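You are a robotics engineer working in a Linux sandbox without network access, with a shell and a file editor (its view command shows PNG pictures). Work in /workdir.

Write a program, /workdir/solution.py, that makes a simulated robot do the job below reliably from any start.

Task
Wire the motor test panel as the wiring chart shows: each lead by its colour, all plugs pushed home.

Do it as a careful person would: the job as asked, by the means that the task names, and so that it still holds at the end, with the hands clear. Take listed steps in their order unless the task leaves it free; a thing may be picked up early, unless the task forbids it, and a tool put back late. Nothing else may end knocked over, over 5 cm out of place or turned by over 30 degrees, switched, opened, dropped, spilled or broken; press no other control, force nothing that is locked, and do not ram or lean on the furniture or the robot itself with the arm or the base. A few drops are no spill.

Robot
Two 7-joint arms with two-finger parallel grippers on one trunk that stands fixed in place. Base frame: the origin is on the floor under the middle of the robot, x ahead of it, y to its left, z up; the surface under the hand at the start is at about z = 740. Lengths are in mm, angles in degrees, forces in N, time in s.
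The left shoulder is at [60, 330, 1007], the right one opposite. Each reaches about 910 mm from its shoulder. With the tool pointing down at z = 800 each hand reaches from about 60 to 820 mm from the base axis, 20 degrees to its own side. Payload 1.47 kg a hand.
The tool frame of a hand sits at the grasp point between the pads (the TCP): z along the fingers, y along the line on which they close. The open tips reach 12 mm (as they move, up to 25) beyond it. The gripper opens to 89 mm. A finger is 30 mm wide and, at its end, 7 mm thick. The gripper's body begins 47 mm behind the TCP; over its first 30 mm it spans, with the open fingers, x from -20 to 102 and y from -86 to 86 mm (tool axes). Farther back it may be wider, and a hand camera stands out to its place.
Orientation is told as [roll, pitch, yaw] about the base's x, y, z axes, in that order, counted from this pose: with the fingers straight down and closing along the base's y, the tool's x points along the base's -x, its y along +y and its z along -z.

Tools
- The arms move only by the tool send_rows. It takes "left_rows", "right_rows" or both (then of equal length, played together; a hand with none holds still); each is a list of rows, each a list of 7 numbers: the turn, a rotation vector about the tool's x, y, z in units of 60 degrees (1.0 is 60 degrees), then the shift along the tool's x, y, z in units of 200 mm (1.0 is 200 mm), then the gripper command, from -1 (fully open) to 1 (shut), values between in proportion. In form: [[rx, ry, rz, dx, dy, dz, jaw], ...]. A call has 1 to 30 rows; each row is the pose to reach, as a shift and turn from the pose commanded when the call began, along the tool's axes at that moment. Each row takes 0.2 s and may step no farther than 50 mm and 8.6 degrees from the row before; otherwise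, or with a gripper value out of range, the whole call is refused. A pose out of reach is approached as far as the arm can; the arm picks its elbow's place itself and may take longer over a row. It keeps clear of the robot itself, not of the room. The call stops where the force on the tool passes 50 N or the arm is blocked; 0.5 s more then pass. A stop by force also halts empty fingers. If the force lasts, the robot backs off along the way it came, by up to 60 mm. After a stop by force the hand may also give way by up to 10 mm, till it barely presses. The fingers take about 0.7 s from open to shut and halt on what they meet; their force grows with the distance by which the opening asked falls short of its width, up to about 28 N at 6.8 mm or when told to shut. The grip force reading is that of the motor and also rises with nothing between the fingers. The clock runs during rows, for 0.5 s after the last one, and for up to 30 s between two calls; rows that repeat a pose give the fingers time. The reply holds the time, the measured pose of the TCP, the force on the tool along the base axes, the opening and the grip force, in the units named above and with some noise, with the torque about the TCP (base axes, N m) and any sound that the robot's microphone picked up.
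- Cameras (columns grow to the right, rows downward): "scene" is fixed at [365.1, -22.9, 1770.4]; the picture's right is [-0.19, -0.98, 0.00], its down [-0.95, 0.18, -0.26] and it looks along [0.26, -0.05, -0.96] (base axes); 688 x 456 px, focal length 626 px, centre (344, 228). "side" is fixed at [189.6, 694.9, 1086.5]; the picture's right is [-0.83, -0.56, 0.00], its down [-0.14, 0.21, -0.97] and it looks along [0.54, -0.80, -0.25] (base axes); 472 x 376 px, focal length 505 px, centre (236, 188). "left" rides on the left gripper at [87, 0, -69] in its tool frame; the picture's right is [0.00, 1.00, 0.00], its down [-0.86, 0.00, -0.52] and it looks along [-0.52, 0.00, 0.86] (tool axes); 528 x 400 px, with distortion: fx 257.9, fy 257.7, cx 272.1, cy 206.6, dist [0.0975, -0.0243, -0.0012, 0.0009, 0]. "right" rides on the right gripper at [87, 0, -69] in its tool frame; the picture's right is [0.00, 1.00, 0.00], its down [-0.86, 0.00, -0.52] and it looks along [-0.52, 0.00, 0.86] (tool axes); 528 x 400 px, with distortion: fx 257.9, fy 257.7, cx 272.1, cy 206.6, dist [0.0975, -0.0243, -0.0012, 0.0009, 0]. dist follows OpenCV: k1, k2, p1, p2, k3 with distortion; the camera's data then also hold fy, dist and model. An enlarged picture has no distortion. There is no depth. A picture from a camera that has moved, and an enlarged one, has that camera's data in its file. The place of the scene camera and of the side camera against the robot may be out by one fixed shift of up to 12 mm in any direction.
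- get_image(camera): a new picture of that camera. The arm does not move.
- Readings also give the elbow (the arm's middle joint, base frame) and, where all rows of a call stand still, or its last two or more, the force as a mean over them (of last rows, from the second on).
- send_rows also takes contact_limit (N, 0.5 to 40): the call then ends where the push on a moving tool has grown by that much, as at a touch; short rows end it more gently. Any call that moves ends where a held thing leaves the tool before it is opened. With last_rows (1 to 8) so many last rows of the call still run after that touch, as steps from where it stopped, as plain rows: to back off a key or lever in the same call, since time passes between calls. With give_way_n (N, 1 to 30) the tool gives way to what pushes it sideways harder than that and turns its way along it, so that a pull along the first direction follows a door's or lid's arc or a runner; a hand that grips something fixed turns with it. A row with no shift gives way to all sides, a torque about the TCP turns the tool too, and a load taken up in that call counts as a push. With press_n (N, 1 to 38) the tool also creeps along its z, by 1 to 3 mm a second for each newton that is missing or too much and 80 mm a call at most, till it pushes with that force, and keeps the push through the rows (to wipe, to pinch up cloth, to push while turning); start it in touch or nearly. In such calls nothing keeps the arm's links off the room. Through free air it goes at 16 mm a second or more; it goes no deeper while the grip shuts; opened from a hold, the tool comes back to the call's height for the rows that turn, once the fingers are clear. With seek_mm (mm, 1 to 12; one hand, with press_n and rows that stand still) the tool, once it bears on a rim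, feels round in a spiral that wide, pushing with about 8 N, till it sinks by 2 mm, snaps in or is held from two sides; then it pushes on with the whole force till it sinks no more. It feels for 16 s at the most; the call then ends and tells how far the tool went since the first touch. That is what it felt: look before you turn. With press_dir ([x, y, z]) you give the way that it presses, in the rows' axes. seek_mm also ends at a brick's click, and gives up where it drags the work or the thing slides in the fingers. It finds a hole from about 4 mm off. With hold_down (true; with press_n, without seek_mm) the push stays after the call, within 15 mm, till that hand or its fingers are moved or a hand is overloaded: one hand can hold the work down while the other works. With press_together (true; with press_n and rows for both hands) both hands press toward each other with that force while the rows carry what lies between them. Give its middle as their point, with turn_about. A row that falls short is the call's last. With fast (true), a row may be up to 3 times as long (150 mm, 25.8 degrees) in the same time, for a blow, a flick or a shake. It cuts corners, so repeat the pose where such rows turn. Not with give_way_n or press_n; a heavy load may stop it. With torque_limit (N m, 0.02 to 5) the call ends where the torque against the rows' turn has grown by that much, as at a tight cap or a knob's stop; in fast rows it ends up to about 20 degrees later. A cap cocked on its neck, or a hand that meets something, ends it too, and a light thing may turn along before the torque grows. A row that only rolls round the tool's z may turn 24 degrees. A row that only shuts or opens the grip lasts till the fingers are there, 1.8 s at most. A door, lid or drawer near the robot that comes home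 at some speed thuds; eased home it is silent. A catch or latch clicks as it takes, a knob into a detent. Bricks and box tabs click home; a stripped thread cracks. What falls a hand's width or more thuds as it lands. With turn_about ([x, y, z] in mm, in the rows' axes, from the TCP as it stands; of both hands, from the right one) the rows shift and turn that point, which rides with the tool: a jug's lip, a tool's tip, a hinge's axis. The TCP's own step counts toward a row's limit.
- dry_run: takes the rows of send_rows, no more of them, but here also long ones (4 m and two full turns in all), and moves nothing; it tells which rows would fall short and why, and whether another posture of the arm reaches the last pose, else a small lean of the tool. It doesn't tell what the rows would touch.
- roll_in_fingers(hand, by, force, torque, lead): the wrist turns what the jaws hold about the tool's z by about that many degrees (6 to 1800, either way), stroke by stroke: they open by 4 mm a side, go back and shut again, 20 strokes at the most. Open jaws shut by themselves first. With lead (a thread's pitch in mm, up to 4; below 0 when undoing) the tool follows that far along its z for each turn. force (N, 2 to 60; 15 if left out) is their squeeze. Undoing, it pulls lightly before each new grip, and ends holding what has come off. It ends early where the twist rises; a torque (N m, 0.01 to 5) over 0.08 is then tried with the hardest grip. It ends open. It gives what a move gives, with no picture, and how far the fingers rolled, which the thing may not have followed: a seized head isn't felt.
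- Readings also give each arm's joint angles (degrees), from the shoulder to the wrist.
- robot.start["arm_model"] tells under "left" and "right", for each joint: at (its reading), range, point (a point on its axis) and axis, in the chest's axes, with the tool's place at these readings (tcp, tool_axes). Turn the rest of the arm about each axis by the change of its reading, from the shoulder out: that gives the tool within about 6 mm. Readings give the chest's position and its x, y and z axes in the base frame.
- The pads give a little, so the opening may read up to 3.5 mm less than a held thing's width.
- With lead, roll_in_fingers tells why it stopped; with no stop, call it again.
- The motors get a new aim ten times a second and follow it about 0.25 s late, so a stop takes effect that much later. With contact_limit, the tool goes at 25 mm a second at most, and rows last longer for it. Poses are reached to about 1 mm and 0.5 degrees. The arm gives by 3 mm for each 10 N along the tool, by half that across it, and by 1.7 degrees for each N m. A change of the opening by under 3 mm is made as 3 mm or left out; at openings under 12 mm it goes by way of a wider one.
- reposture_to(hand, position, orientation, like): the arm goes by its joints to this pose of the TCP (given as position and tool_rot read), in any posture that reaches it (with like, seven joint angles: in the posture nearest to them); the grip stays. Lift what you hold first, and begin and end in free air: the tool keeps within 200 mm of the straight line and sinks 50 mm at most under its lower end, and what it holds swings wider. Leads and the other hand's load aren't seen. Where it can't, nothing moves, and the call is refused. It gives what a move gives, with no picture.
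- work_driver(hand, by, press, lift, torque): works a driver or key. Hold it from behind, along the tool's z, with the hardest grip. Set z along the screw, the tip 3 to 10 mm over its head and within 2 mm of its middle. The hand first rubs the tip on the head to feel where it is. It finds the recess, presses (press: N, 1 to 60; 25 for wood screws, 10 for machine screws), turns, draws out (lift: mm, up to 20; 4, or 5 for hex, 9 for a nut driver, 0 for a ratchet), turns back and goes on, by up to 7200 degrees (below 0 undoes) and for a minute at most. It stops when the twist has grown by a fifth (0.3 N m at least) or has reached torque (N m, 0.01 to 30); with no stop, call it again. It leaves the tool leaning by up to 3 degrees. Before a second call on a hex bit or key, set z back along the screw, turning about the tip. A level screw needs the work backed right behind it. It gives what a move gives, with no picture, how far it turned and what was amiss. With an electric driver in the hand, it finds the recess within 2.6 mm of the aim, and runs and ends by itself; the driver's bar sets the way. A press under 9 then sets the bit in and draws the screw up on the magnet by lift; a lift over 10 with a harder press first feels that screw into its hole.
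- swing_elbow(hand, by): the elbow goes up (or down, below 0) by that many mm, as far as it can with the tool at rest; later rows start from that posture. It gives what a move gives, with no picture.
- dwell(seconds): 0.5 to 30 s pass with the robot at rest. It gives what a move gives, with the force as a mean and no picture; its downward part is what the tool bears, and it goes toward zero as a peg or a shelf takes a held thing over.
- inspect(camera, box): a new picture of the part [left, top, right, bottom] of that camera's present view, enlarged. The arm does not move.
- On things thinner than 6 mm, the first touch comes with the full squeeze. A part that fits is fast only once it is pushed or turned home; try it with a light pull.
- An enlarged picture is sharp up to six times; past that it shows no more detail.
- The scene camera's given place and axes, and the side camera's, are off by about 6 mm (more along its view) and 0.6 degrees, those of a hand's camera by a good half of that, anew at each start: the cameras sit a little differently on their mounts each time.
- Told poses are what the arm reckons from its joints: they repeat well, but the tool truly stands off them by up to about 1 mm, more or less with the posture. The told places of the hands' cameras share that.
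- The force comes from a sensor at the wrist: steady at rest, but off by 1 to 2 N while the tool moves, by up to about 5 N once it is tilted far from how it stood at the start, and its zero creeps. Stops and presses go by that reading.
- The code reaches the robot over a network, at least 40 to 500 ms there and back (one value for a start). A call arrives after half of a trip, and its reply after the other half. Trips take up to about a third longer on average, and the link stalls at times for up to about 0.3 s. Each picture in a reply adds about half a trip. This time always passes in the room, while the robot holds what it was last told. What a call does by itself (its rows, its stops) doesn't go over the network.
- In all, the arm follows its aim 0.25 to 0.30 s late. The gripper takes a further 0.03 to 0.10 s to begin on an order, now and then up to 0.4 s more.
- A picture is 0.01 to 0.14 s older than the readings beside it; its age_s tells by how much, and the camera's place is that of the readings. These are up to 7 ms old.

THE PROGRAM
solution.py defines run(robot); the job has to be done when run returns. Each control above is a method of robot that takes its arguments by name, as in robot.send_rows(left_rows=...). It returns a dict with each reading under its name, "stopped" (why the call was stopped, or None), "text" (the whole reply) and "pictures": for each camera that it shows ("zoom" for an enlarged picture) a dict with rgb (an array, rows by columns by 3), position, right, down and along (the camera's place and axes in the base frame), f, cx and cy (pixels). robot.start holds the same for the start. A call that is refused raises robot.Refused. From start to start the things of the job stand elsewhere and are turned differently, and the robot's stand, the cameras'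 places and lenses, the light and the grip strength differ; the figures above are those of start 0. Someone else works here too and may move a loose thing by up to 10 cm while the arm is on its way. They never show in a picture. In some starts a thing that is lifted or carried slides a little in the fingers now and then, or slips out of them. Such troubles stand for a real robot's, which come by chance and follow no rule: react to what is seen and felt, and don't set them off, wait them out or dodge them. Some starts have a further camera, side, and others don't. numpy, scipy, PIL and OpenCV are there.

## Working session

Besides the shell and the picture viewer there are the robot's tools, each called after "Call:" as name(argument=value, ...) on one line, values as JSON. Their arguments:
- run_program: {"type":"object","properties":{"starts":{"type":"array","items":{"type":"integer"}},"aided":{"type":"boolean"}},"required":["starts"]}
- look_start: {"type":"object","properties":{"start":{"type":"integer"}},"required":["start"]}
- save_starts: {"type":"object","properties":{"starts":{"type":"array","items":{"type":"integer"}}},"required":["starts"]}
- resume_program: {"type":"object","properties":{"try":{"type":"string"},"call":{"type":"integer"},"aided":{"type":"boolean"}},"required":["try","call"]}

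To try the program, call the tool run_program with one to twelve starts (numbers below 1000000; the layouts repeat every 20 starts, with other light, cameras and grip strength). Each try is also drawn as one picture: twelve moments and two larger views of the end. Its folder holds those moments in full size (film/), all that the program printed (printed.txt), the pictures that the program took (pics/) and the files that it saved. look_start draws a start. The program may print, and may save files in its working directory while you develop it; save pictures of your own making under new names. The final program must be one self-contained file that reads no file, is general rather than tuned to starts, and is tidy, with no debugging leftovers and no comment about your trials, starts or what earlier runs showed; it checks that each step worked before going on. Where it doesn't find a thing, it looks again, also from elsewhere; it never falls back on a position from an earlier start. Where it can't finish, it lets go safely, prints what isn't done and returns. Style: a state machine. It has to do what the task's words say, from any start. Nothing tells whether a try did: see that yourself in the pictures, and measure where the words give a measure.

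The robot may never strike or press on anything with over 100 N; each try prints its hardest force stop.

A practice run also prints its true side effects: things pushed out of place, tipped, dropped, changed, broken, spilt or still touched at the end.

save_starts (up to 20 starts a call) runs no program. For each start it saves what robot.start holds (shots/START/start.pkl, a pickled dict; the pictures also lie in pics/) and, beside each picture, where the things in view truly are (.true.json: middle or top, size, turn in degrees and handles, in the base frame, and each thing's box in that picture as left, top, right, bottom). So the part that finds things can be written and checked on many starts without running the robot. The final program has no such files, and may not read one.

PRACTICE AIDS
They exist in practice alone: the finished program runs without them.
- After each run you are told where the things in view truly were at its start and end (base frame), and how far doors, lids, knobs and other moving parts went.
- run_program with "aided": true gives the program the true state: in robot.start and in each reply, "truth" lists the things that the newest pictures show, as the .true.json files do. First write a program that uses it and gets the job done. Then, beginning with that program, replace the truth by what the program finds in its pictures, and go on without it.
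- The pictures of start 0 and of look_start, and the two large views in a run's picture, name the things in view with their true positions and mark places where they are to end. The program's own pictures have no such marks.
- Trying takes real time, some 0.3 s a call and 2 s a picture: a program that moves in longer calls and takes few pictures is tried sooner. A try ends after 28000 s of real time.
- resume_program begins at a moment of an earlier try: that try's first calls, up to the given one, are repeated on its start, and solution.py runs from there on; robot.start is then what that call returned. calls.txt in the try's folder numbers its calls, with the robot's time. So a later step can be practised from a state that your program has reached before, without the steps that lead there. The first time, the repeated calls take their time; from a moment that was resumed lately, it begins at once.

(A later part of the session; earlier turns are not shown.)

View /workdir/v/m.png

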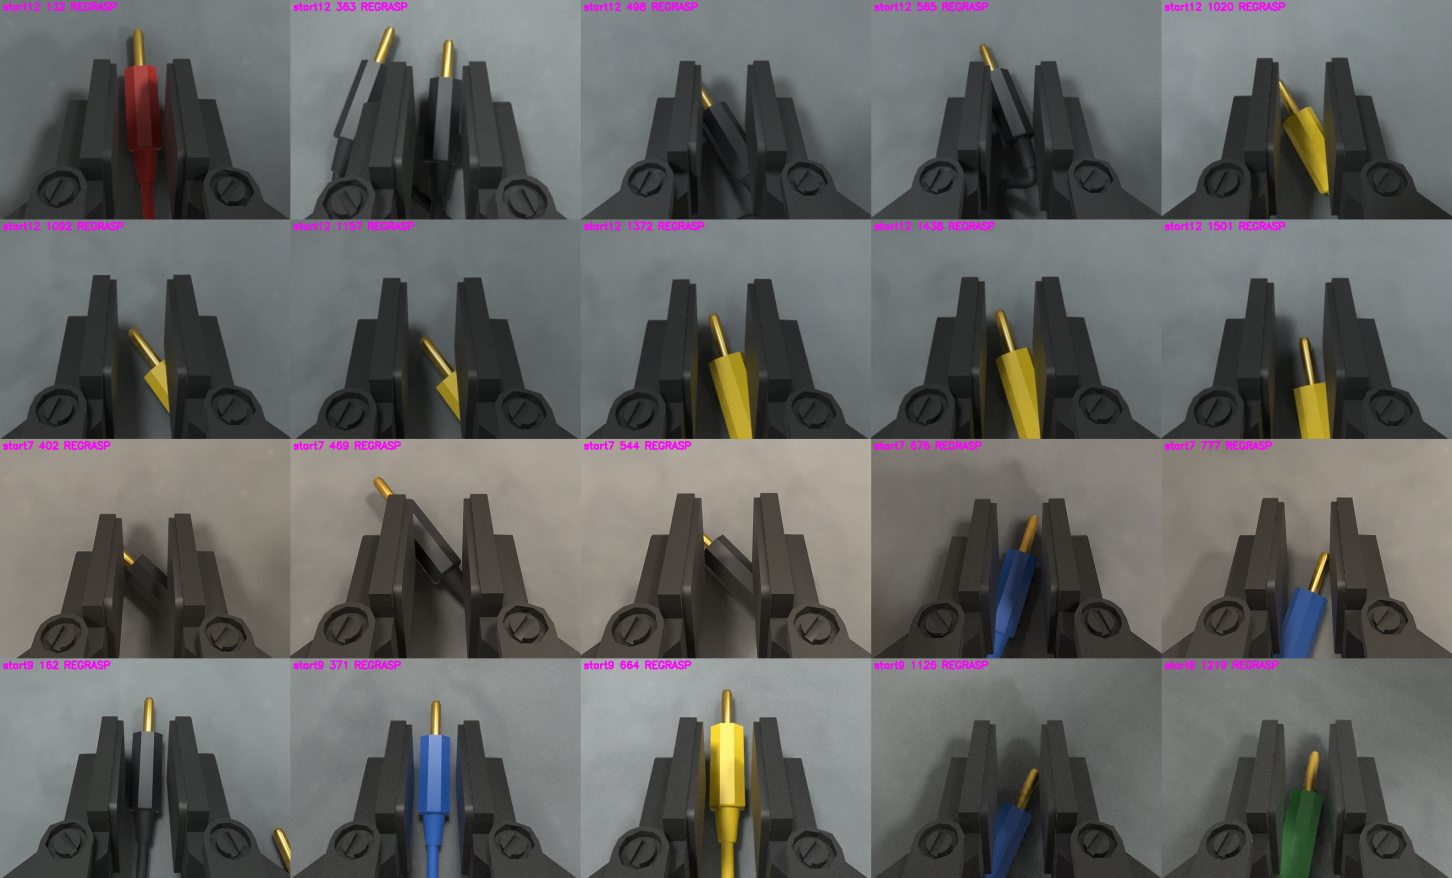

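View /workdir/runs/016_start9/film.png

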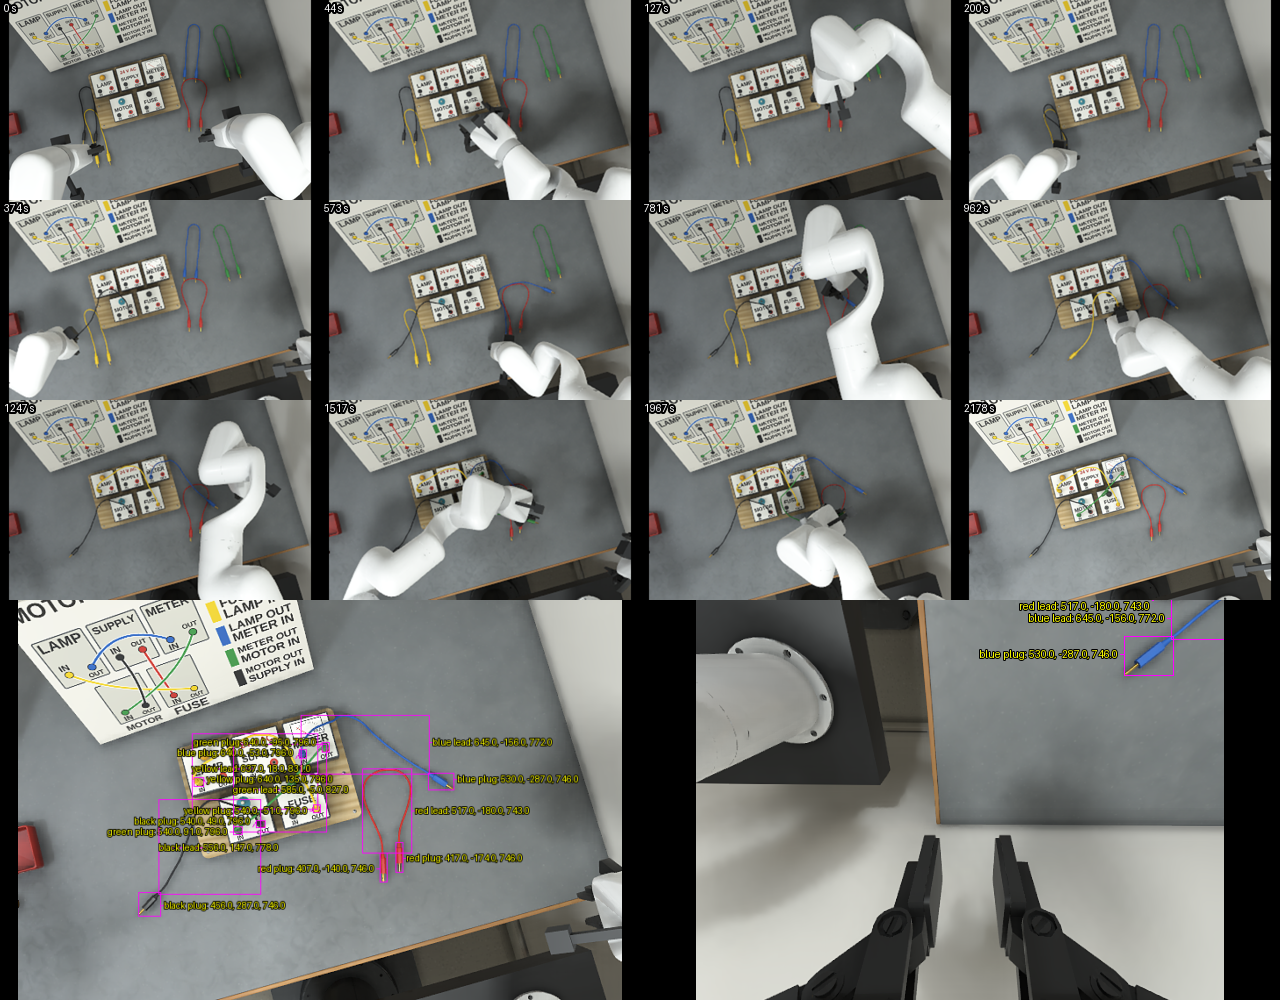

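```bash
cd /workdir && cat src/x_settle.py | head -20; grep -n "eased 16.3" -B22 -A40 runs/016_start2/printed.txt | cut -c1-130 | sed 's/^[0-9]*-//' | awk 'NR<30 || NR%2==0'; grep -n "eased 4.5" -B8 -A16 runs/016_start2/printed.txt | cut -c1-130| sed 's/^[0-9]*-//'; grep -h "force stop\|stopped (" runs/016_start[27]/log.txt | grep -v "contact\|touch" | cut -c1-330 | head -5
```

```text
def run(robot):
    robot=Spy(robot); link=Link(robot)
    L,Rr=Arm(link,'left'),Arm(link,'right'); L.other,Rr.other=Rr,L
    eyes={a.side:Eye(a) for a in(L,Rr)}
    panel=find_panel([View(p) for p in robot.start['pictures'].values()])[0]; print(panel.pose)
    room=Room(panel); L.park(room); Rr.park(room)
    corners=panel.to_base([[x,y,0] for x in(-65,65) for y in(-128,128)])
    np.set_printoptions(precision=2)
    for arm in(L,):
        sg=arm.sign
        for hs,sl,d in[((60,90,120),(0,10),270),((-60,-90,-120),(0,10),270),((150,180,210),(50,40),300),((0,30,-30),(-25,-15),270),((120,90),(45,35),300)]:
            ok=arm.look_at(room,panel.origin,d,[sg*h for h in hs],sl)
            for k in range(4):
                robot.tag='panel'; v=eyes[arm.side].shoot(corners); f=find_collars(v,panel,SOCKETS,20)
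                if k==0: f0=f; e=0
                at=np.array([panel.socket(n) for n in f if n in f0]); e=(v.project(at)-[f[n] for n in f if n in f0]).mean(0)*d/v.focal
                print(k,link.last['time'],arm.pose[0],arm.read('tool_rot'),v.told_place,v.told_axes[:,2]*280,e)
                link.call('dwell',seconds=0.5)
   hold 0.55 moved [-8.6  0.1 -0.1] free 0.76 [-6.8  0.1 -3.8] a101 at [ 497.5 -239.6  795.2] h-122 p-15 err [ 3.5  5.4 -0.8] 
-- 1413s #812 LAY green [1647]
   laid: short -1.6
-- 1429s #819 REGRASP green [1669]
   swung: free True 0.86 moved [ 3.9 -0.4] at [ 397.9 -171.6  743.7] h-156 p0 err [-2.1 -0.6 -2.3] tilt 90
   down: touched True short 1.0 off [ 0.2 -0.   1. ]
   gap 12.5
   hold 0.82 moved [-0.8  0.6 -0.1] free 0.82 [-1.2  0.7 -1.3] a35 at [ 398.7 -171.8  790.1] h-158 p0 err [-1.3  0.2 -0.9] til
-- 1444s #828 CARRY green [1684]
   carry cost 12.8 to heading 270 top 880
-- 1464s #834 ENTER green [1716]
   hold 0.81 moved [-0.2 -0.3 -0.1] free 0.81 [-0.6 -0.3 -1.4] a36 at [490.5 141.4 837.1] h153 p-90 err [-0.5  0.4 -0.9] tilt 
   hole from 2: [-0.5 -1.3  0.5]
   collar: touched True at -0.7 abs 784.1 F [-0.1 -0.6 -0.6]
   stir free True radii 11..11
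   probe 0 0: at [-0.4  0.8 -2.1] F [0.1 1.3 0.3]
   probe 0 0: at [-0.1  1.1 -3.8] F [-0.1  0.8  1. ]
   probe 0 0: at [ 0.1  1.1 -4.9] F [-1.2 -0.4  4.2]
-- 1494s #850 PUSH green [1765]
   push 12.0 F [-1.4 -0.6 14.6] 
-- 1508s #859 SEAT green [1781]
   neck gap 6.9 at 7.2
383:   seat: pressed 6.8 F [-2.  -1.5 38.4] eased 16.3  gap 6.4
-- 1539s #877 PULL green [1856]
   pull 0.7 F [ 0.1 -0.1  0.1] gap 12.0
   pull 4.3 F [ 0.1 -0.3 -0.1] gap 11.6
   pull 7.7 F [-0.  -0.  -0.2] gap 11.6
   pull 11.2 F [ 0.1 -0.2 -0.4] gap 11.6
   pull 14.4 F [ 0.1 -0.1 -0.3] gap 11.6
-- 1553s #885 ENTER green [1897]
   hole from 2: [-0.5 -1.1  0.6]
   stir free True radii 20..20
   probe 0 0: at [ 0.6  1.  -4. ] F [-1.5  0.4  4.3]
   probe 2.6 0: at [ 0.2 -2.9 -0.2] F [ 0.1 -0.2  0.6]
   probe 2.6 0: at [ 0.4 -2.6 -0.1] F [-1.9 -1.6  7.7]
   probe -2.6 0: at [ 0.   2.6 -0.8] F [-1.5 -1.9  4.8]
   probe -2.6 0: at [ 0.7  1.5 -5.3] F [-1.4 -2.3  6.8]
   push 12.4 F [-0.1  0.8 18.6] 
   neck gap 7.6 at 4.1
-- 1659s #948 PULL green [2166]
-- 1666s #951 RELEASE green [2179]
-- 1676s #956 CHOOSE green [2201]
   spot 0.73 fit 0.83 at [334.2 148.5 746.4] h146 p-1 err [0.2 0.5 0.4] tilt 90
   plan right Grasp(angle=35, station=29.5, flipped=False, gap=26.0, cost=0.0) cost 13.1 (12.0) [336.7 146.8 746.5] 146 -> Non
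   refit 0.39 moved [-0.4  0.1  0.6] flat True at [333.8 148.6 747.1] h146 p-0 err [-0.2  0.6  1.1] tilt 90
   spot 0.83 fit 0.83 at [334.3 148.8 746.4] h146 p-1 err [0.3 0.8 0.4] tilt 90
   probe 2.6 0: at [0.1 2.  1. ] F [-1.8  1.6  5.5]
   probe 2.6 0: at [0.2 2.1 1. ] F [-1.8  1.1  8.4]
   probe -2.6 0: at [-0.1 -3.3 -2.9] F [-1.5 -0.8  1.6]
   probe -2.6 0: at [-0.2 -3.4 -4.7] F [-1.9 -0.7  3.7]
-- 378s #218 PUSH black [370]
   push 13.5 F [-1.1  0.3 12.2] heard: snap
-- 390s #226 SEAT black [382]
   neck gap 2.8 at 6.5
91:   seat: pressed 1.1 F [-2.   0.9 29.1] eased 4.5 heard: snap gap 2.8
-- 413s #240 PULL black [421]
   pull -11.2 F [ 0.3 -0.1  0. ] gap 11.6
   pull -11.2 F [ 2.3 -1.5 -5.5] gap 11.6
   pull -10.4 F [  3.   -1.7 -10.8] gap 11.6
   pull -1.7 F [-2.2  1.2 -6.4] gap 11.6
   pull 3.5 F [-0.3  0.1  0.2] gap 11.6
   pull 6.5 F [-0.2  0.  -0.2] gap 11.6
   pull 9.5 F [-0.2 -0.1 -0.1] gap 11.6
   pull 13.2 F [-0.1  0.  -0.2] gap 11.6
-- 432s #251 ENTER black [440]
   hold 0.74 moved [ 6.1  0.2 -0.1] free 0.74 [ 5.4  0.1 -2.7] a38 at [591.1  90.8 830. ] h152 p-89 err [ 1.1 -3.2 -2. ] tilt 
   hole from 3: [ 0.7  0.3 -0.3]
   collar: touched True at -1.4 abs 782.5 F [0.  0.3 1.1]
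   stir free True radii 20..20
   probe 0 0: at [-0.3  0.1 -0.2] F [-0.2  0.1  0.4]
   probe 0 0: at [-0.3  0.1 -0.2] F [-2.1  1.5  5.6]
1273 t=1847.2 repo r [283.8, -463.2, 1061.7] [-14.3, -28.7, -97.5] F[-0.3  5.2  2.2] g25.9 q[ 107   58 -135  137    5   87 -123] el[  30  -99 1192] like_err 37  ['stops so far: 1, the hardest at 70 N', 'stopped (right hand): the force on the tool passed its limit at 70 N (the readings are from after the stop); t']
```

```bash
cd /workdir && ls -la && wc -l src/*.py && cat mk.sh && cat src/a_head.py
```

```text
total 356
drwxr-xr-x  9 agent agent  4096 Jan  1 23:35 .
drwxr-xr-x 22 root  root   4096 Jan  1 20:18 ..
-rw-r--r--  1 agent agent  1380 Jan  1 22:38 a.out
-rw-r--r--  1 agent agent  1232 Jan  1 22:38 b.out
-rw-r--r--  1 agent agent   521 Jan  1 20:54 b1.py
-rw-r--r--  1 agent agent  1009 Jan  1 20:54 b2.py
-rw-r--r--  1 agent agent  2153 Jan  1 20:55 b3.py
-rw-r--r--  1 agent agent   622 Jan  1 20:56 b4.py
-rw-r--r--  1 agent agent  2079 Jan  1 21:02 c1.py
-rw-r--r--  1 agent agent   888 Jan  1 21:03 c2.py
-rw-r--r--  1 agent agent   601 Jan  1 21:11 c3.py
-rw-r--r--  1 agent agent  1317 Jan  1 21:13 c4.py
-rw-r--r--  1 agent agent 93918 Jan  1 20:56 cal.pk
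-rw-r--r--  1 agent agent  1611 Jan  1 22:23 common.py
-rw-r--r--  1 agent agent   701 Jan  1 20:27 e1.py
-rw-r--r--  1 agent agent  1735 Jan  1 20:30 e2.py
-rw-r--r--  1 agent agent   791 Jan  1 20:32 e3.py
-rw-r--r--  1 agent agent  1274 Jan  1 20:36 e4.py
-rw-r--r--  1 agent agent  1521 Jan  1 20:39 e5.py
-rw-r--r--  1 agent agent   339 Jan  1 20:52 ld.py
-rw-r--r--  1 agent agent  5450 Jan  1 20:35 lib0.py
-rw-r--r--  1 agent agent   113 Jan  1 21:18 mk.sh
-rw-r--r--  1 agent agent   733 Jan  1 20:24 mont.py
-rw-r--r--  1 agent agent  1763 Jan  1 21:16 p1.py
-rw-r--r--  1 agent agent  1433 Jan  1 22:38 p2.py
drwxr-xr-x  2 agent agent  4096 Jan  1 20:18 pics
drwxr-xr-x 33 agent agent  4096 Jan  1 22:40 runs
-rw-r--r--  1 agent agent   525 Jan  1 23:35 sh.py
drwxr-xr-x 22 agent agent  4096 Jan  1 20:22 shots
-rw-r--r--  1 agent agent 92879 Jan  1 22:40 solution.py
drwxr-xr-x  2 agent agent  4096 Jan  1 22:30 src
drwxr-xr-x  2 agent agent  4096 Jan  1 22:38 src_v1
drwxr-xr-x  3 agent agent  4096 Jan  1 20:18 start0
-rw-r--r--  1 agent agent   388 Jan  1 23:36 t1.py
-rw-r--r--  1 agent agent   873 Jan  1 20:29 t2.py
-rw-r--r--  1 agent agent  2432 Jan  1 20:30 t3.out
-rw-r--r--  1 agent agent   539 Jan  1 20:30 t3.py
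-rw-r--r--  1 agent agent  1171 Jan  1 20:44 t4.py
-rw-r--r--  1 agent agent   400 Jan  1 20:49 t5.py
-rw-r--r--  1 agent agent   221 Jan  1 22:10 t6.py
-rw-r--r--  1 agent agent   452 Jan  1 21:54 t7.py
-rw-r--r--  1 agent agent  1625 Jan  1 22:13 t8.py
-rw-r--r--  1 agent agent   607 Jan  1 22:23 t9.py
drwxr-xr-x  2 agent agent  4096 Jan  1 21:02 v
  117 src/a_head.py
  390 src/b_motion.py
   84 src/c_view.py
   37 src/d_panel.py
   77 src/dev.py
   92 src/e_survey.py
  215 src/f_plugs.py
  404 src/g_plan.py
  573 src/h_job.py
   13 src/x_arm.py
   25 src/x_collect.py
   27 src/x_seat.py
   18 src/x_settle.py
 2072 total
cd /workdir; cat src/[a-c]_*.py src/d_*.py src/[e-w]_*.py src/dev.py > solution.py; python3 -c "import solution"
"""Wire the motor test panel as its chart shows.

A state machine.  The hand cameras find the panel and the plugs.  A lying plug is taken with
a leaning hand, so that it stands upright once the hand has swung over; a plug that can't be
taken like that is first laid out on the free bench.  Each plug is then felt into its socket
and pushed till it snaps home.  Lengths are in mm, forces in N, angles in degrees (joint
angles in radians).
"""
from dataclasses import dataclass, field
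from enum import Enum, auto

import cv2
import numpy as np
from scipy.optimize import least_squares
from scipy.spatial.transform import Rotation

# The chart: each lead's two sockets.
WIRING = {
    "red": ("SUPPLY OUT", "FUSE IN"),
    "black": ("SUPPLY IN", "MOTOR OUT"),
    "blue": ("METER IN", "LAMP OUT"),
    "yellow": ("LAMP IN", "FUSE OUT"),
    "green": ("METER OUT", "MOTOR IN"),
}

# The panel, in its own frame: x to the back, y to the left, z = 0 on top of the sockets.
MODULES = {"LAMP": (71.5, 94.0), "SUPPLY": (71.5, 0.0), "METER": (71.5, -94.0),
           "MOTOR": (-28.5, 50.0), "FUSE": (-28.5, -50.0)}
SOCKETS = {f"{name} {pole}": np.array([x - 21.5, y + dy, 0.0])
           for name, (x, y) in MODULES.items() for pole, dy in (("IN", 21.0), ("OUT", -21.0))}
MODULE_HALF, COLLAR_R, COLLAR_H = 42.0, 7.0, 3.0
BOARD_X, BOARD_Y, BOARD_TOP, BENCH_TOP = (-86.0, 126.0), 148.0, -33.0, -45.0
KNOBS = {"LAMP": (12.0, 24.0), "MOTOR": (4.0, 14.0), "FUSE": (10.0, 11.0)}  # radius, top

# The part of the bench that the arms keep to, in the panel's frame.
FRONT_EDGE, RIGHT_WALL, LEFT_CLUTTER = -340.0, -550.0, 410.0

# A lead; stations along a plug are counted from the tip of its pin.
PIN_END, MIDDLE, BODY_END, PLUG_END = 15.5, 29.5, 43.5, 53.5
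PIN_R, BODY_R, CORD_R, CORD_LENGTH = 2.0, 6.0, 2.0, 350.0

# The hand, in the tool frame.
PAD_HALF, PAD_TIP, FULL_GAP = 16.0, 24.7, 88.8
CAMERA_AT = np.array([87.0, 0.0, -69.0])
CAMERA_TILT = 31.0

UP = np.array([0.0, 0.0, 1.0])
HAND_DOWN = np.diag([-1.0, 1.0, -1.0])


def unit(v):
    return v / np.linalg.norm(v, axis=-1, keepdims=True)


def level(heading):
    """The level unit vector with this heading."""
    a = np.radians(heading)
    return np.stack([np.cos(a), np.sin(a), np.zeros_like(a)], -1)


def heading_of(v):
    return float(np.degrees(np.arctan2(v[1], v[0])))


def wrap(angle):
    return (angle + 180.0) % 360.0 - 180.0


def tool_axes(heading, tilt):
    """Tool axes with the camera's side to this heading and the fingers tilted that way."""
    heading, tilt = np.broadcast_arrays(np.asarray(heading, float), np.radians(tilt))
    out, sin, cos = level(heading), np.sin(tilt)[..., None], np.cos(tilt)[..., None]
    x, z = out * cos + UP * sin, out * sin - UP * cos
    return np.stack([x, np.cross(z, x), z], -1)


def turn(vector):
    """The rotation matrix of a rotation vector in degrees."""
    return Rotation.from_rotvec(vector, degrees=True).as_matrix()


def turn_vector(R):
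    """The rotation vectors, in radians, of many rotation matrices."""
    sine = (R[:, [2, 0, 1], [1, 2, 0]] - R[:, [1, 2, 0], [2, 0, 1]]) / 2
    size = np.linalg.norm(sine, axis=1) + 1e-12
    return sine * (np.arctan2(size, (np.trace(R, axis1=1, axis2=2) - 1) / 2) / size)[:, None]


def floats(values):
    return [float(v) for v in values]


class Panel:
    """Where the panel stands."""

    def __init__(self, x, y, z, yaw):
        self.pose = np.array([x, y, z, yaw], float)
        self.origin, self.axes = self.pose[:3], turn([0, 0, yaw])
        self.bench = z + BENCH_TOP

    def to_base(self, points):
        return np.asarray(points, float) @ self.axes.T + self.origin

    def to_own(self, points):
        return (points - self.origin) @ self.axes

    def socket(self, name):
        return self.to_base(SOCKETS[name])

    def top_at(self, point):
        """The height of the surface under a point, in the panel's frame."""
        x, y, _ = self.to_own(point)
        if any(max(abs(x - mx), abs(y - my)) < MODULE_HALF for mx, my in MODULES.values()):
            return -COLLAR_H
        return BOARD_TOP if BOARD_X[0] < x < BOARD_X[1] and abs(y) < BOARD_Y else BENCH_TOP
```

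```bash
cd /workdir && cat src/b_motion.py
```

```text
# ---------------------------------------------------------------- arms and obstacles

class Chain:
    """The kinematics of one arm, for many postures at once."""

    def __init__(self, start, side):
        model = start["arm_model"][side]
        chest, origin = np.array(start["chest axes"]).T, np.array(start["chest position"])
        self.zero = np.radians(model["at"])
        self.low, self.high = np.radians(model["range"]).T
        self.points = np.array(model["point"]) @ chest.T + origin
        self.axes = unit(np.array(model["axis"]) @ chest.T)
        self.tcp = chest @ model["tcp"] + origin
        self.tool = Rotation.from_matrix(chest @ np.array(model["tool_axes"]).T).as_matrix()
        self.skew = np.array([np.cross(np.eye(3), axis) for axis in self.axes])
        self.wall = -np.inf  # the y of the wall to the right, once it is known

    def forward(self, q):
        """TCP, tool axes, joint places and joint axes of the postures q."""
        change = np.atleast_2d(q) - self.zero
        n = len(change)
        R, shift = np.tile(np.eye(3), (n, 1, 1)), np.zeros((n, 3))
        places, axes = np.empty((n, 7, 3)), np.empty((n, 7, 3))
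        for j, K in enumerate(self.skew):
            places[:, j], axes[:, j] = R @ self.points[j] + shift, R @ self.axes[j]
            angle = change[:, j, None, None]
            R = R @ (np.eye(3) + np.sin(angle) * K + (1 - np.cos(angle)) * (K @ K))
            shift = places[:, j] - R @ self.points[j]
        return R @ self.tcp + shift, R @ self.tool, places, axes

    def solve(self, p, R, q, rounds=40, ease=0.0):
        """Postures near q for the poses p, R, and which of them get there.

        With ease, the spare joint motion lifts the elbow, draws it off the wall and leaves
        the joints' ends; without, this is how the arm itself follows a straight move."""
        q = np.array(np.atleast_2d(q), float)
        low, high = self.low + 0.1, self.high - 0.1
        for k in range(rounds + 1):
            tcp, tool, places, axes = self.forward(q)
            miss = np.hstack([(p - tcp) / 300, turn_vector(R @ tool.transpose(0, 2, 1))])
            if k == rounds:
                return q, np.linalg.norm(miss, axis=1) < 3e-3
            J = np.concatenate([np.cross(axes, tcp[:, None] - places) / 300, axes], 2)
            wish = np.zeros_like(q)
            if ease and k < rounds - 2:
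                wish = np.maximum(0, low + 0.6 - q) - np.maximum(0, q - high + 0.6)
                housing = places[:, 3] - 72 * axes[:, 3]
                sway = np.cross(axes[:, :3], housing[:, None] - places[:, :3]) / 300
                sag = np.clip((places[:, 0, 2] + 200 - places[:, 3, 2]) / 300, 0, 1)
                crowded = np.clip((self.wall + 135 - housing[:, 1]) / 70, 0, 1)
                wish[:, :3] += sway[..., 2] * sag[:, None] + sway[..., 1] * crowded[:, None]
                wish *= ease
            rest = miss - np.einsum("nji,nj->ni", J, wish)
            gain = np.linalg.solve(J.transpose(0, 2, 1) @ J + 5e-4 * np.eye(6), rest[..., None])
            step = wish + (J @ gain)[..., 0]
            step *= np.minimum(1, 0.4 / (np.abs(step).max(1) + 1e-9))[:, None]
            q = np.clip(q + step, low, high)

    def strain(self, q):
        """How awkward postures are: joints near their ends, a low or inward elbow, a stretch."""
        q = np.atleast_2d(q)
        places = self.forward(q)[2]
        room = np.degrees(np.minimum(q - self.low, self.high - q))
        shoulder, elbow, wrist = places[:, 0], places[:, 3], places[:, 5]
        return ((np.maximum(0, 28 - room) / 12) ** 2).sum(1) \
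            + (np.maximum(0, shoulder[:, 2] + 140 - elbow[:, 2]) / 90) ** 2 \
            + (np.maximum(0, 190 - np.hypot(elbow[:, 1], np.maximum(elbow[:, 0], 0))) / 50) ** 2 \
            + (np.maximum(0, np.linalg.norm(wrist - shoulder, axis=1) - 620) / 15) ** 2

    def balls(self, places, axes):
        """Balls that cover the arm between shoulder and wrist: their places and radii."""
        shoulder, top, elbow, wrist = places[:, [0, 2, 3, 5]].transpose(1, 0, 2)
        hinge, fore, bend = axes[:, 3], axes[:, 4], axes[:, 5]
        points = [0.2 * shoulder + 0.8 * top, elbow, elbow - 72 * hinge,
                  wrist - 262 * fore - 55 * hinge, wrist - 175 * fore - 10 * hinge,
                  wrist - 95 * fore - 36 * bend, wrist - 52 * bend, wrist]
        return np.stack(points, 1), np.array([60.0, 56, 52, 52, 55, 58, 50, 55])


def finger_balls(gap):
    """Small balls along the rims of the finger tips: x, y, z and radius in the tool frame."""
    tip = PAD_TIP - 13.0 * (gap / FULL_GAP) ** 3
    rim = [(x, tip - 3.5) for x in (-12.5, -6, 0, 6, 12.5)]
    rim += [(x, tip - back) for x in (-12.5, 12.5) for back in (11, 20, 32)]
    balls = [(x, s * (gap / 2 + 3.5), z, 3.5) for x, z in rim for s in (-1, 1)]
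    balls += [(0, s * (gap / 2 + 6.5), tip - back, 7.5) for back in (21, 34) for s in (-1, 1)]
    return np.array(balls)


def body_balls(gap):
    """Balls that cover the gripper's body, its linkage, its camera and the flange."""
    paired = [(0, gap / 2 + 14, -26, 15), (0, 47 + gap / 3, -58, 13), (0, 26, -70, 29),
              (0, 22, -105, 34), (0, 14, -140, 40), (-45, 9, -96, 17), (-45, 9, -117, 17)]
    single = [(93, 0, -86, 20), (70, 0, -105, 8), (50, 0, -118, 8),
              (0, 0, -180, 41), (0, 0, -220, 41), (0, 0, -255, 43)]
    return np.array([(x, s * y, z, r) for x, y, z, r in paired for s in (-1, 1)] + single, float)


def box_distance(points, boxes):
    """The distance from points to the nearest of some boxes (low corner, high corner)."""
    best = np.full(points.shape[:-1], np.inf)
    for low, high in boxes:
        out = np.maximum(np.asarray(low) - points, points - np.asarray(high))
        inside = np.minimum(out.max(-1), 0)
        best = np.minimum(best, np.sqrt((np.maximum(out, 0) ** 2).sum(-1)) + inside)
    return best


class Room:
    """What the arms have to keep clear of."""

    def __init__(self, panel, filled=()):
        self.panel, self.filled = panel, list(filled)
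        h = MODULE_HALF
        self.low = [((BOARD_X[0], -BOARD_Y, -99), (BOARD_X[1], BOARD_Y, BOARD_TOP))]
        self.low += [((x - h, y - h, -99), (x + h, y + h, -COLLAR_H)) for x, y in MODULES.values()]
        for name, (r, top) in KNOBS.items():
            x, y = MODULES[name]
            self.low.append(((x + 23 - r, y - r, -9), (x + 23 + r, y + r, top)))
        self.cords = []
        for name in self.filled:
            at = SOCKETS[name]
            self.low.append((at - [7, 7, 5], at + [7, 7, PLUG_END - PIN_END + 6]))
            self.cords.append((at - [35, 35, 0], at + [35, 35, 80]))
        self.tall = [((-2000, -2000, -999), (2000, RIGHT_WALL, 2000)),
                     ((-150, LEFT_CLUTTER, -99), (40, 2000, BENCH_TOP + 45)),
                     ((-200, LEFT_CLUTTER + 140, -99), (40, 2000, BENCH_TOP + 260)),
                     ((40, LEFT_CLUTTER + 20, -99), (2000, 2000, BENCH_TOP + 340))]

    def distance(self, points):
        """From points in the base frame to everything solid but the bench top."""
        own = self.panel.to_own(points)
        x, y, z = own[..., 0], own[..., 1], own[..., 2] - BENCH_TOP
        chart = np.maximum.reduce([0.906 * (BOARD_X[1] - x) + 0.423 * z, z - 290,
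                                   -270 - y, y - 370])
        best = np.minimum(chart, box_distance(own, self.tall))
        near = (z < 190) & (np.abs(x) < 230) & (np.abs(y) < 260)
        best[near] = np.minimum(best[near], box_distance(own[near], self.low))
        return best

    def ball_room(self, p, R, balls, bench=True):
        """The least clearance of balls that ride with tools at the poses p, R."""
        points = p[:, None] + balls[:, :3] @ R.transpose(0, 2, 1)
        gaps = self.distance(points)
        if bench:
            gaps = np.minimum(gaps, points[..., 2] - self.panel.bench)
        return (gaps - balls[:, 3]).min(1)

    def among_cords(self, p, R, balls):
        """How deep such balls reach in among the cords that arch over the plugs."""
        if not self.cords:
            return np.zeros(len(p))
        points = self.panel.to_own(p[:, None] + balls[:, :3] @ R.transpose(0, 2, 1))
        return np.maximum(0, balls[:, 3] - box_distance(points, self.cords)).max(1)


class Arm:
    """One arm of the robot: its readings, its moves and the planning of its postures."""

    def __init__(self, link, side):
        self.link, self.side = link, side
        self.sign = 1 if side == "left" else -1
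        self.chain = Chain(link.last, side)
        self.random = np.random.default_rng(1)
        self.jaw, self.other = -1.0, None
        self.mount = np.zeros(6)  # how the camera sits off its told place: shift, turn

    # Readings

    def read(self, name):
        return np.array(self.link.last[f"{self.side}_{name}"], float)

    @property
    def pose(self):
        rot = Rotation.from_euler("xyz", self.read("tool_rot"), degrees=True).as_matrix()
        return self.read("position"), rot @ HAND_DOWN

    @property
    def joints(self):
        return np.radians(self.read("joint angles"))

    @property
    def gap(self):
        return float(self.read("finger_gap"))

    @property
    def force(self):
        steady = f"{self.side}_mean force" in self.link.last
        return self.read("mean force" if steady else "ft_force")

    # Moves

    def shift(self, by, spin=(0, 0, 0), step=25.0, rest=2, **options):
        """Move the commanded pose by a shift and a turn (base axes); True if not stopped."""
        R = self.pose[1]
        by, spin = R.T @ np.asarray(by, float), R.T @ np.asarray(spin, float)
        n = int(np.ceil(max(np.linalg.norm(by) / step, np.linalg.norm(spin) / 6, 1)))
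        n = min(n, 30 - rest)
        rows = [floats([*spin * k / n / 60, *by * k / n / 200, self.jaw]) for k in range(1, n + 1)]
        reply = self.link.call("send_rows", **{f"{self.side}_rows": rows + rows[-1:] * rest},
                               **options)
        return not reply["stopped"]

    def move(self, p, R=None, **options):
        """Go straight to a pose; True if not stopped."""
        here, axes = self.pose
        spin = np.zeros(3) if R is None else \
            Rotation.from_matrix(R @ axes.T).as_rotvec(degrees=True)
        return self.shift(p - here, spin, **options)

    def trace(self, places, axes, **options):
        """Go through some poses in one call; True if not stopped."""
        here, start = self.pose
        rows, p, R = [], here, start
        for goal, goal_axes in zip(places, axes):
            spin = Rotation.from_matrix(goal_axes @ R.T).as_rotvec(degrees=True)
            n = int(np.ceil(max(np.linalg.norm(goal - p) / 40, np.linalg.norm(spin) / 8, 1)))
            for share in np.arange(1, n + 1) / n:
                turned = Rotation.from_matrix(start.T @ turn(spin * share) @ R)
                rows.append(floats([*turned.as_rotvec(degrees=True) / 60,
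                                    *(p + (goal - p) * share - here) @ start / 200, self.jaw]))
            p, R = goal, goal_axes
        reply = self.link.call("send_rows", **{f"{self.side}_rows": rows[:30]}, **options)
        return not reply["stopped"]

    def set_gap(self, gap):
        self.jaw = float(np.clip(1 - 2 * gap / FULL_GAP, -1, 1))
        self.shift(np.zeros(3), rest=1)

    def repose(self, q, p=None, R=None):
        """Go by the joints to the posture q (to the pose p, R, if given)."""
        if p is None:
            p, R = (part[0] for part in self.chain.forward(q)[:2])
        angles = Rotation.from_matrix(R @ HAND_DOWN).as_euler("xyz", degrees=True)
        try:
            reply = self.link.call("reposture_to", hand=self.side, position=floats(p),
                                   orientation=floats(angles), like=floats(np.degrees(q)))
        except self.link.robot.Refused:
            return False
        return not reply["stopped"] and np.linalg.norm(self.pose[0] - p) < 10

    def line_up(self, places, axes, goal):
        """Swing the elbow so that tracing these poses will end near the posture goal."""
        p, R = self.pose
        q = goal
        for place, tool in [*zip(places[::-1], axes[::-1]), (p, R)]:
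            q, reached = self.chain.solve(place, tool, q, 5)
        if reached[0] and 0.1 < np.abs(q[0] - self.joints).max() < 1.2:
            self.repose(q[0], p, R)

    # Planning

    def all_balls(self, q, gap):
        """Balls over the whole arm and hand in the postures q: their places and radii."""
        p, R, places, axes = self.chain.forward(q)
        hand = np.vstack([body_balls(gap), [(0, s * (gap / 2 + 6), 4, 24) for s in (-1, 1)]])
        links, radii = self.chain.balls(places, axes)
        return (np.concatenate([links, p[:, None] + hand[:, :3] @ R.transpose(0, 2, 1)], 1),
                np.concatenate([radii, hand[:, 3]]))

    def arm_room(self, room, q, alone=False):
        """Clearance of the arm from the room, and of arm and hand from the rest of the robot.

        With alone, the other arm is taken to have made way."""
        points, radii = self.all_balls(q, 40.0)
        links = points[:, :8]
        gaps = np.minimum(room.distance(links), links[..., 2] - room.panel.bench) - radii[:8]
        solid, solid_radii = [], []
        if not alone:
            theirs, their_radii = self.other.all_balls(self.other.joints, self.other.gap)
            solid, solid_radii = list(theirs[0, ::2]), list(their_radii[::2] + 15)
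        for arm in (self, self.other):
            solid += [arm.chain.points[0] - [0, 0, down] for down in (0, 110, 220)]
            solid_radii += [75.0] * 3
        apart = np.linalg.norm(points[:, 2::2, None] - np.array(solid), axis=-1) \
            - radii[2::2, None] - np.array(solid_radii)
        return np.minimum(gaps.min(1), apart.min((1, 2)) - 15)

    def postures(self, room, p, R, seeds=40, alone=False):
        """Free postures for the poses p, R: which pose each is for, the posture, its cost."""
        p, R = np.reshape(p, (-1, 3)), np.reshape(R, (-1, 3, 3))
        which = np.repeat(np.arange(len(p)), seeds)
        q = self.random.uniform(self.chain.low, self.chain.high, (len(which), 7))
        near = np.arange(len(q)) % 3 == 0
        q[near] = self.joints + self.random.normal(0, 0.4, (near.sum(), 7))
        q[::seeds] = self.joints
        q, _ = self.chain.solve(p[which], R[which], q, 22)
        q, reached = self.chain.solve(p[which], R[which], q, 14, ease=0.3)
        which, q = which[reached], q[reached]
        if not len(q):
            return which, q, np.zeros(0)
        clear = self.arm_room(room, q, alone)
        cost = self.chain.strain(q) + (np.maximum(0, 70 - clear) / 30) ** 2
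        return which[clear > 30], q[clear > 30], cost[clear > 30]

    def way_costs(self, room, starts, ends):
        """The costs of going straight by the joints; infinite where that isn't free."""
        starts, ends = np.broadcast_arrays(np.atleast_2d(starts), np.atleast_2d(ends))
        n = int(np.clip(np.abs(ends - starts).max() / 0.12, 6, 30))
        q = starts[:, None] + np.linspace(0, 1, n)[:, None] * (ends - starts)[:, None]
        q = q.reshape(-1, 7)
        p, R = self.chain.forward(q)[:2]
        hand = np.vstack([body_balls(self.gap), finger_balls(self.gap)[::3]])
        cost = np.abs(ends - starts).max(1) * 0.6 + np.linalg.norm(ends - starts, axis=1) * 0.3 \
            + room.among_cords(p, R, hand + [0, 0, 0, 25]).reshape(-1, n).max(1) / 8
        for clear, margin, slack in ((room.ball_room(p, R, hand), 40, 4),
                                     (self.arm_room(room, q), 22, 0.1)):
            clear = clear.reshape(-1, n)
            cost[clear.min(1) < np.minimum(margin, clear[:, [0, -1]].min(1) - slack)] = np.inf
        return cost

    def route(self, room, goals, costs):
        """The best of some goal postures (its index) and the postures on the way there."""
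        here = self.joints
        order = np.argsort(costs + 0.6 * np.abs(goals - here).max(1))[:14]
        total = costs[order] + self.way_costs(room, here, goals[order])
        least = (costs[order] + 1.2 * np.abs(goals[order] - here).max(1)).min()
        best, answer = total.min(), (order[total.argmin()], [goals[order[total.argmin()]]])
        for attempt, k in enumerate(np.resize(order[:4], 10)):
            if best < least + 1.5 or (np.isfinite(best) and attempt >= 4):
                break
            share = self.random.uniform(0, 1, (90, 1))
            via = here + share * (goals[k] - here) + self.random.normal(0, 0.45, (90, 7))
            via = np.clip(via, self.chain.low + 0.15, self.chain.high - 0.15)
            via = via[self.chain.forward(via)[0][:, 2] > room.panel.bench + 180]
            via = via[self.arm_room(room, via) > 30][:20] if len(via) else via
            if len(via):
                cost = costs[k] + 0.5 + self.way_costs(room, here, via) \
                    + self.way_costs(room, via, goals[k])
                if cost.min() < best:
                    best, answer = cost.min(), (k, [via[cost.argmin()], goals[k]])
        return answer if np.isfinite(best) else (None, [])

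    def follow(self, way, p=None, R=None):
        """Go through postures, in pieces short enough to stay on the planned way."""
        for k, goal in enumerate(way):
            start = self.joints
            pieces = max(1, int(np.ceil(np.abs(goal - start).max() / 1.7)))
            for piece in range(1, pieces + 1):
                last = piece == pieces and k == len(way) - 1
                q = start + (goal - start) * piece / pieces
                if not (self.repose(q, p, R) if last else self.repose(q)):
                    return False
        return True

    def go(self, room, p, R, extra=0.0):
        """Take the empty hand to the best of some poses; False if none can be reached."""
        p, R = np.reshape(p, (-1, 3)), np.reshape(R, (-1, 3, 3))
        extra = np.broadcast_to(extra, len(p))
        hand = np.vstack([body_balls(self.gap), finger_balls(self.gap)])
        free = np.flatnonzero(room.ball_room(p, R, hand) > 25)
        for _ in range(3 if len(free) else 0):
            which, q, cost = self.postures(room, p[free], R[free], max(12, 120 // len(free)))
            if not len(q):
                return False
            k, way = self.route(room, q, cost + extra[free[which]])
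            if way and self.follow(way, p[free[which[k]]], R[free[which[k]]]):
                return True
        return False

    def park(self, room):
        """Stand high up on the own side, out of the other arm's way."""
        spot = self.chain.points[0] + [250, self.sign * 30, 50]
        if np.linalg.norm(self.pose[0] - spot) < 5:
            return True
        headings = self.sign * np.array([0.0, 45, 90, 135, -45, -90])
        return self.go(room, np.tile(spot, (6, 1)), tool_axes(headings, 0))

    def look_at(self, room, target, distance, headings=range(0, 360, 30), slants=(0,)):
        """Aim the camera at a point from that far; slant is the view's angle to the vertical."""
        options = np.array([(h, s) for s in slants for h in headings], float)
        R = tool_axes(options[:, 0], CAMERA_TILT - options[:, 1])
        along = R @ [-np.sin(np.radians(CAMERA_TILT)), 0, np.cos(np.radians(CAMERA_TILT))]
        p = target - along * distance - R @ CAMERA_AT
        return self.go(room, p, R, np.abs(options[:, 1] - slants[0]) / 12)


class Link:
    """The calls to the robot, and its latest readings."""

    def __init__(self, robot):
        self.robot, self.last, self.heard = robot, robot.start, ""

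    def call(self, name, **arguments):
        self.last = getattr(self.robot, name)(**arguments)
        self.heard += "".join(line for line in self.last["text"].splitlines()
                              if line.startswith("heard"))
        return self.last
```

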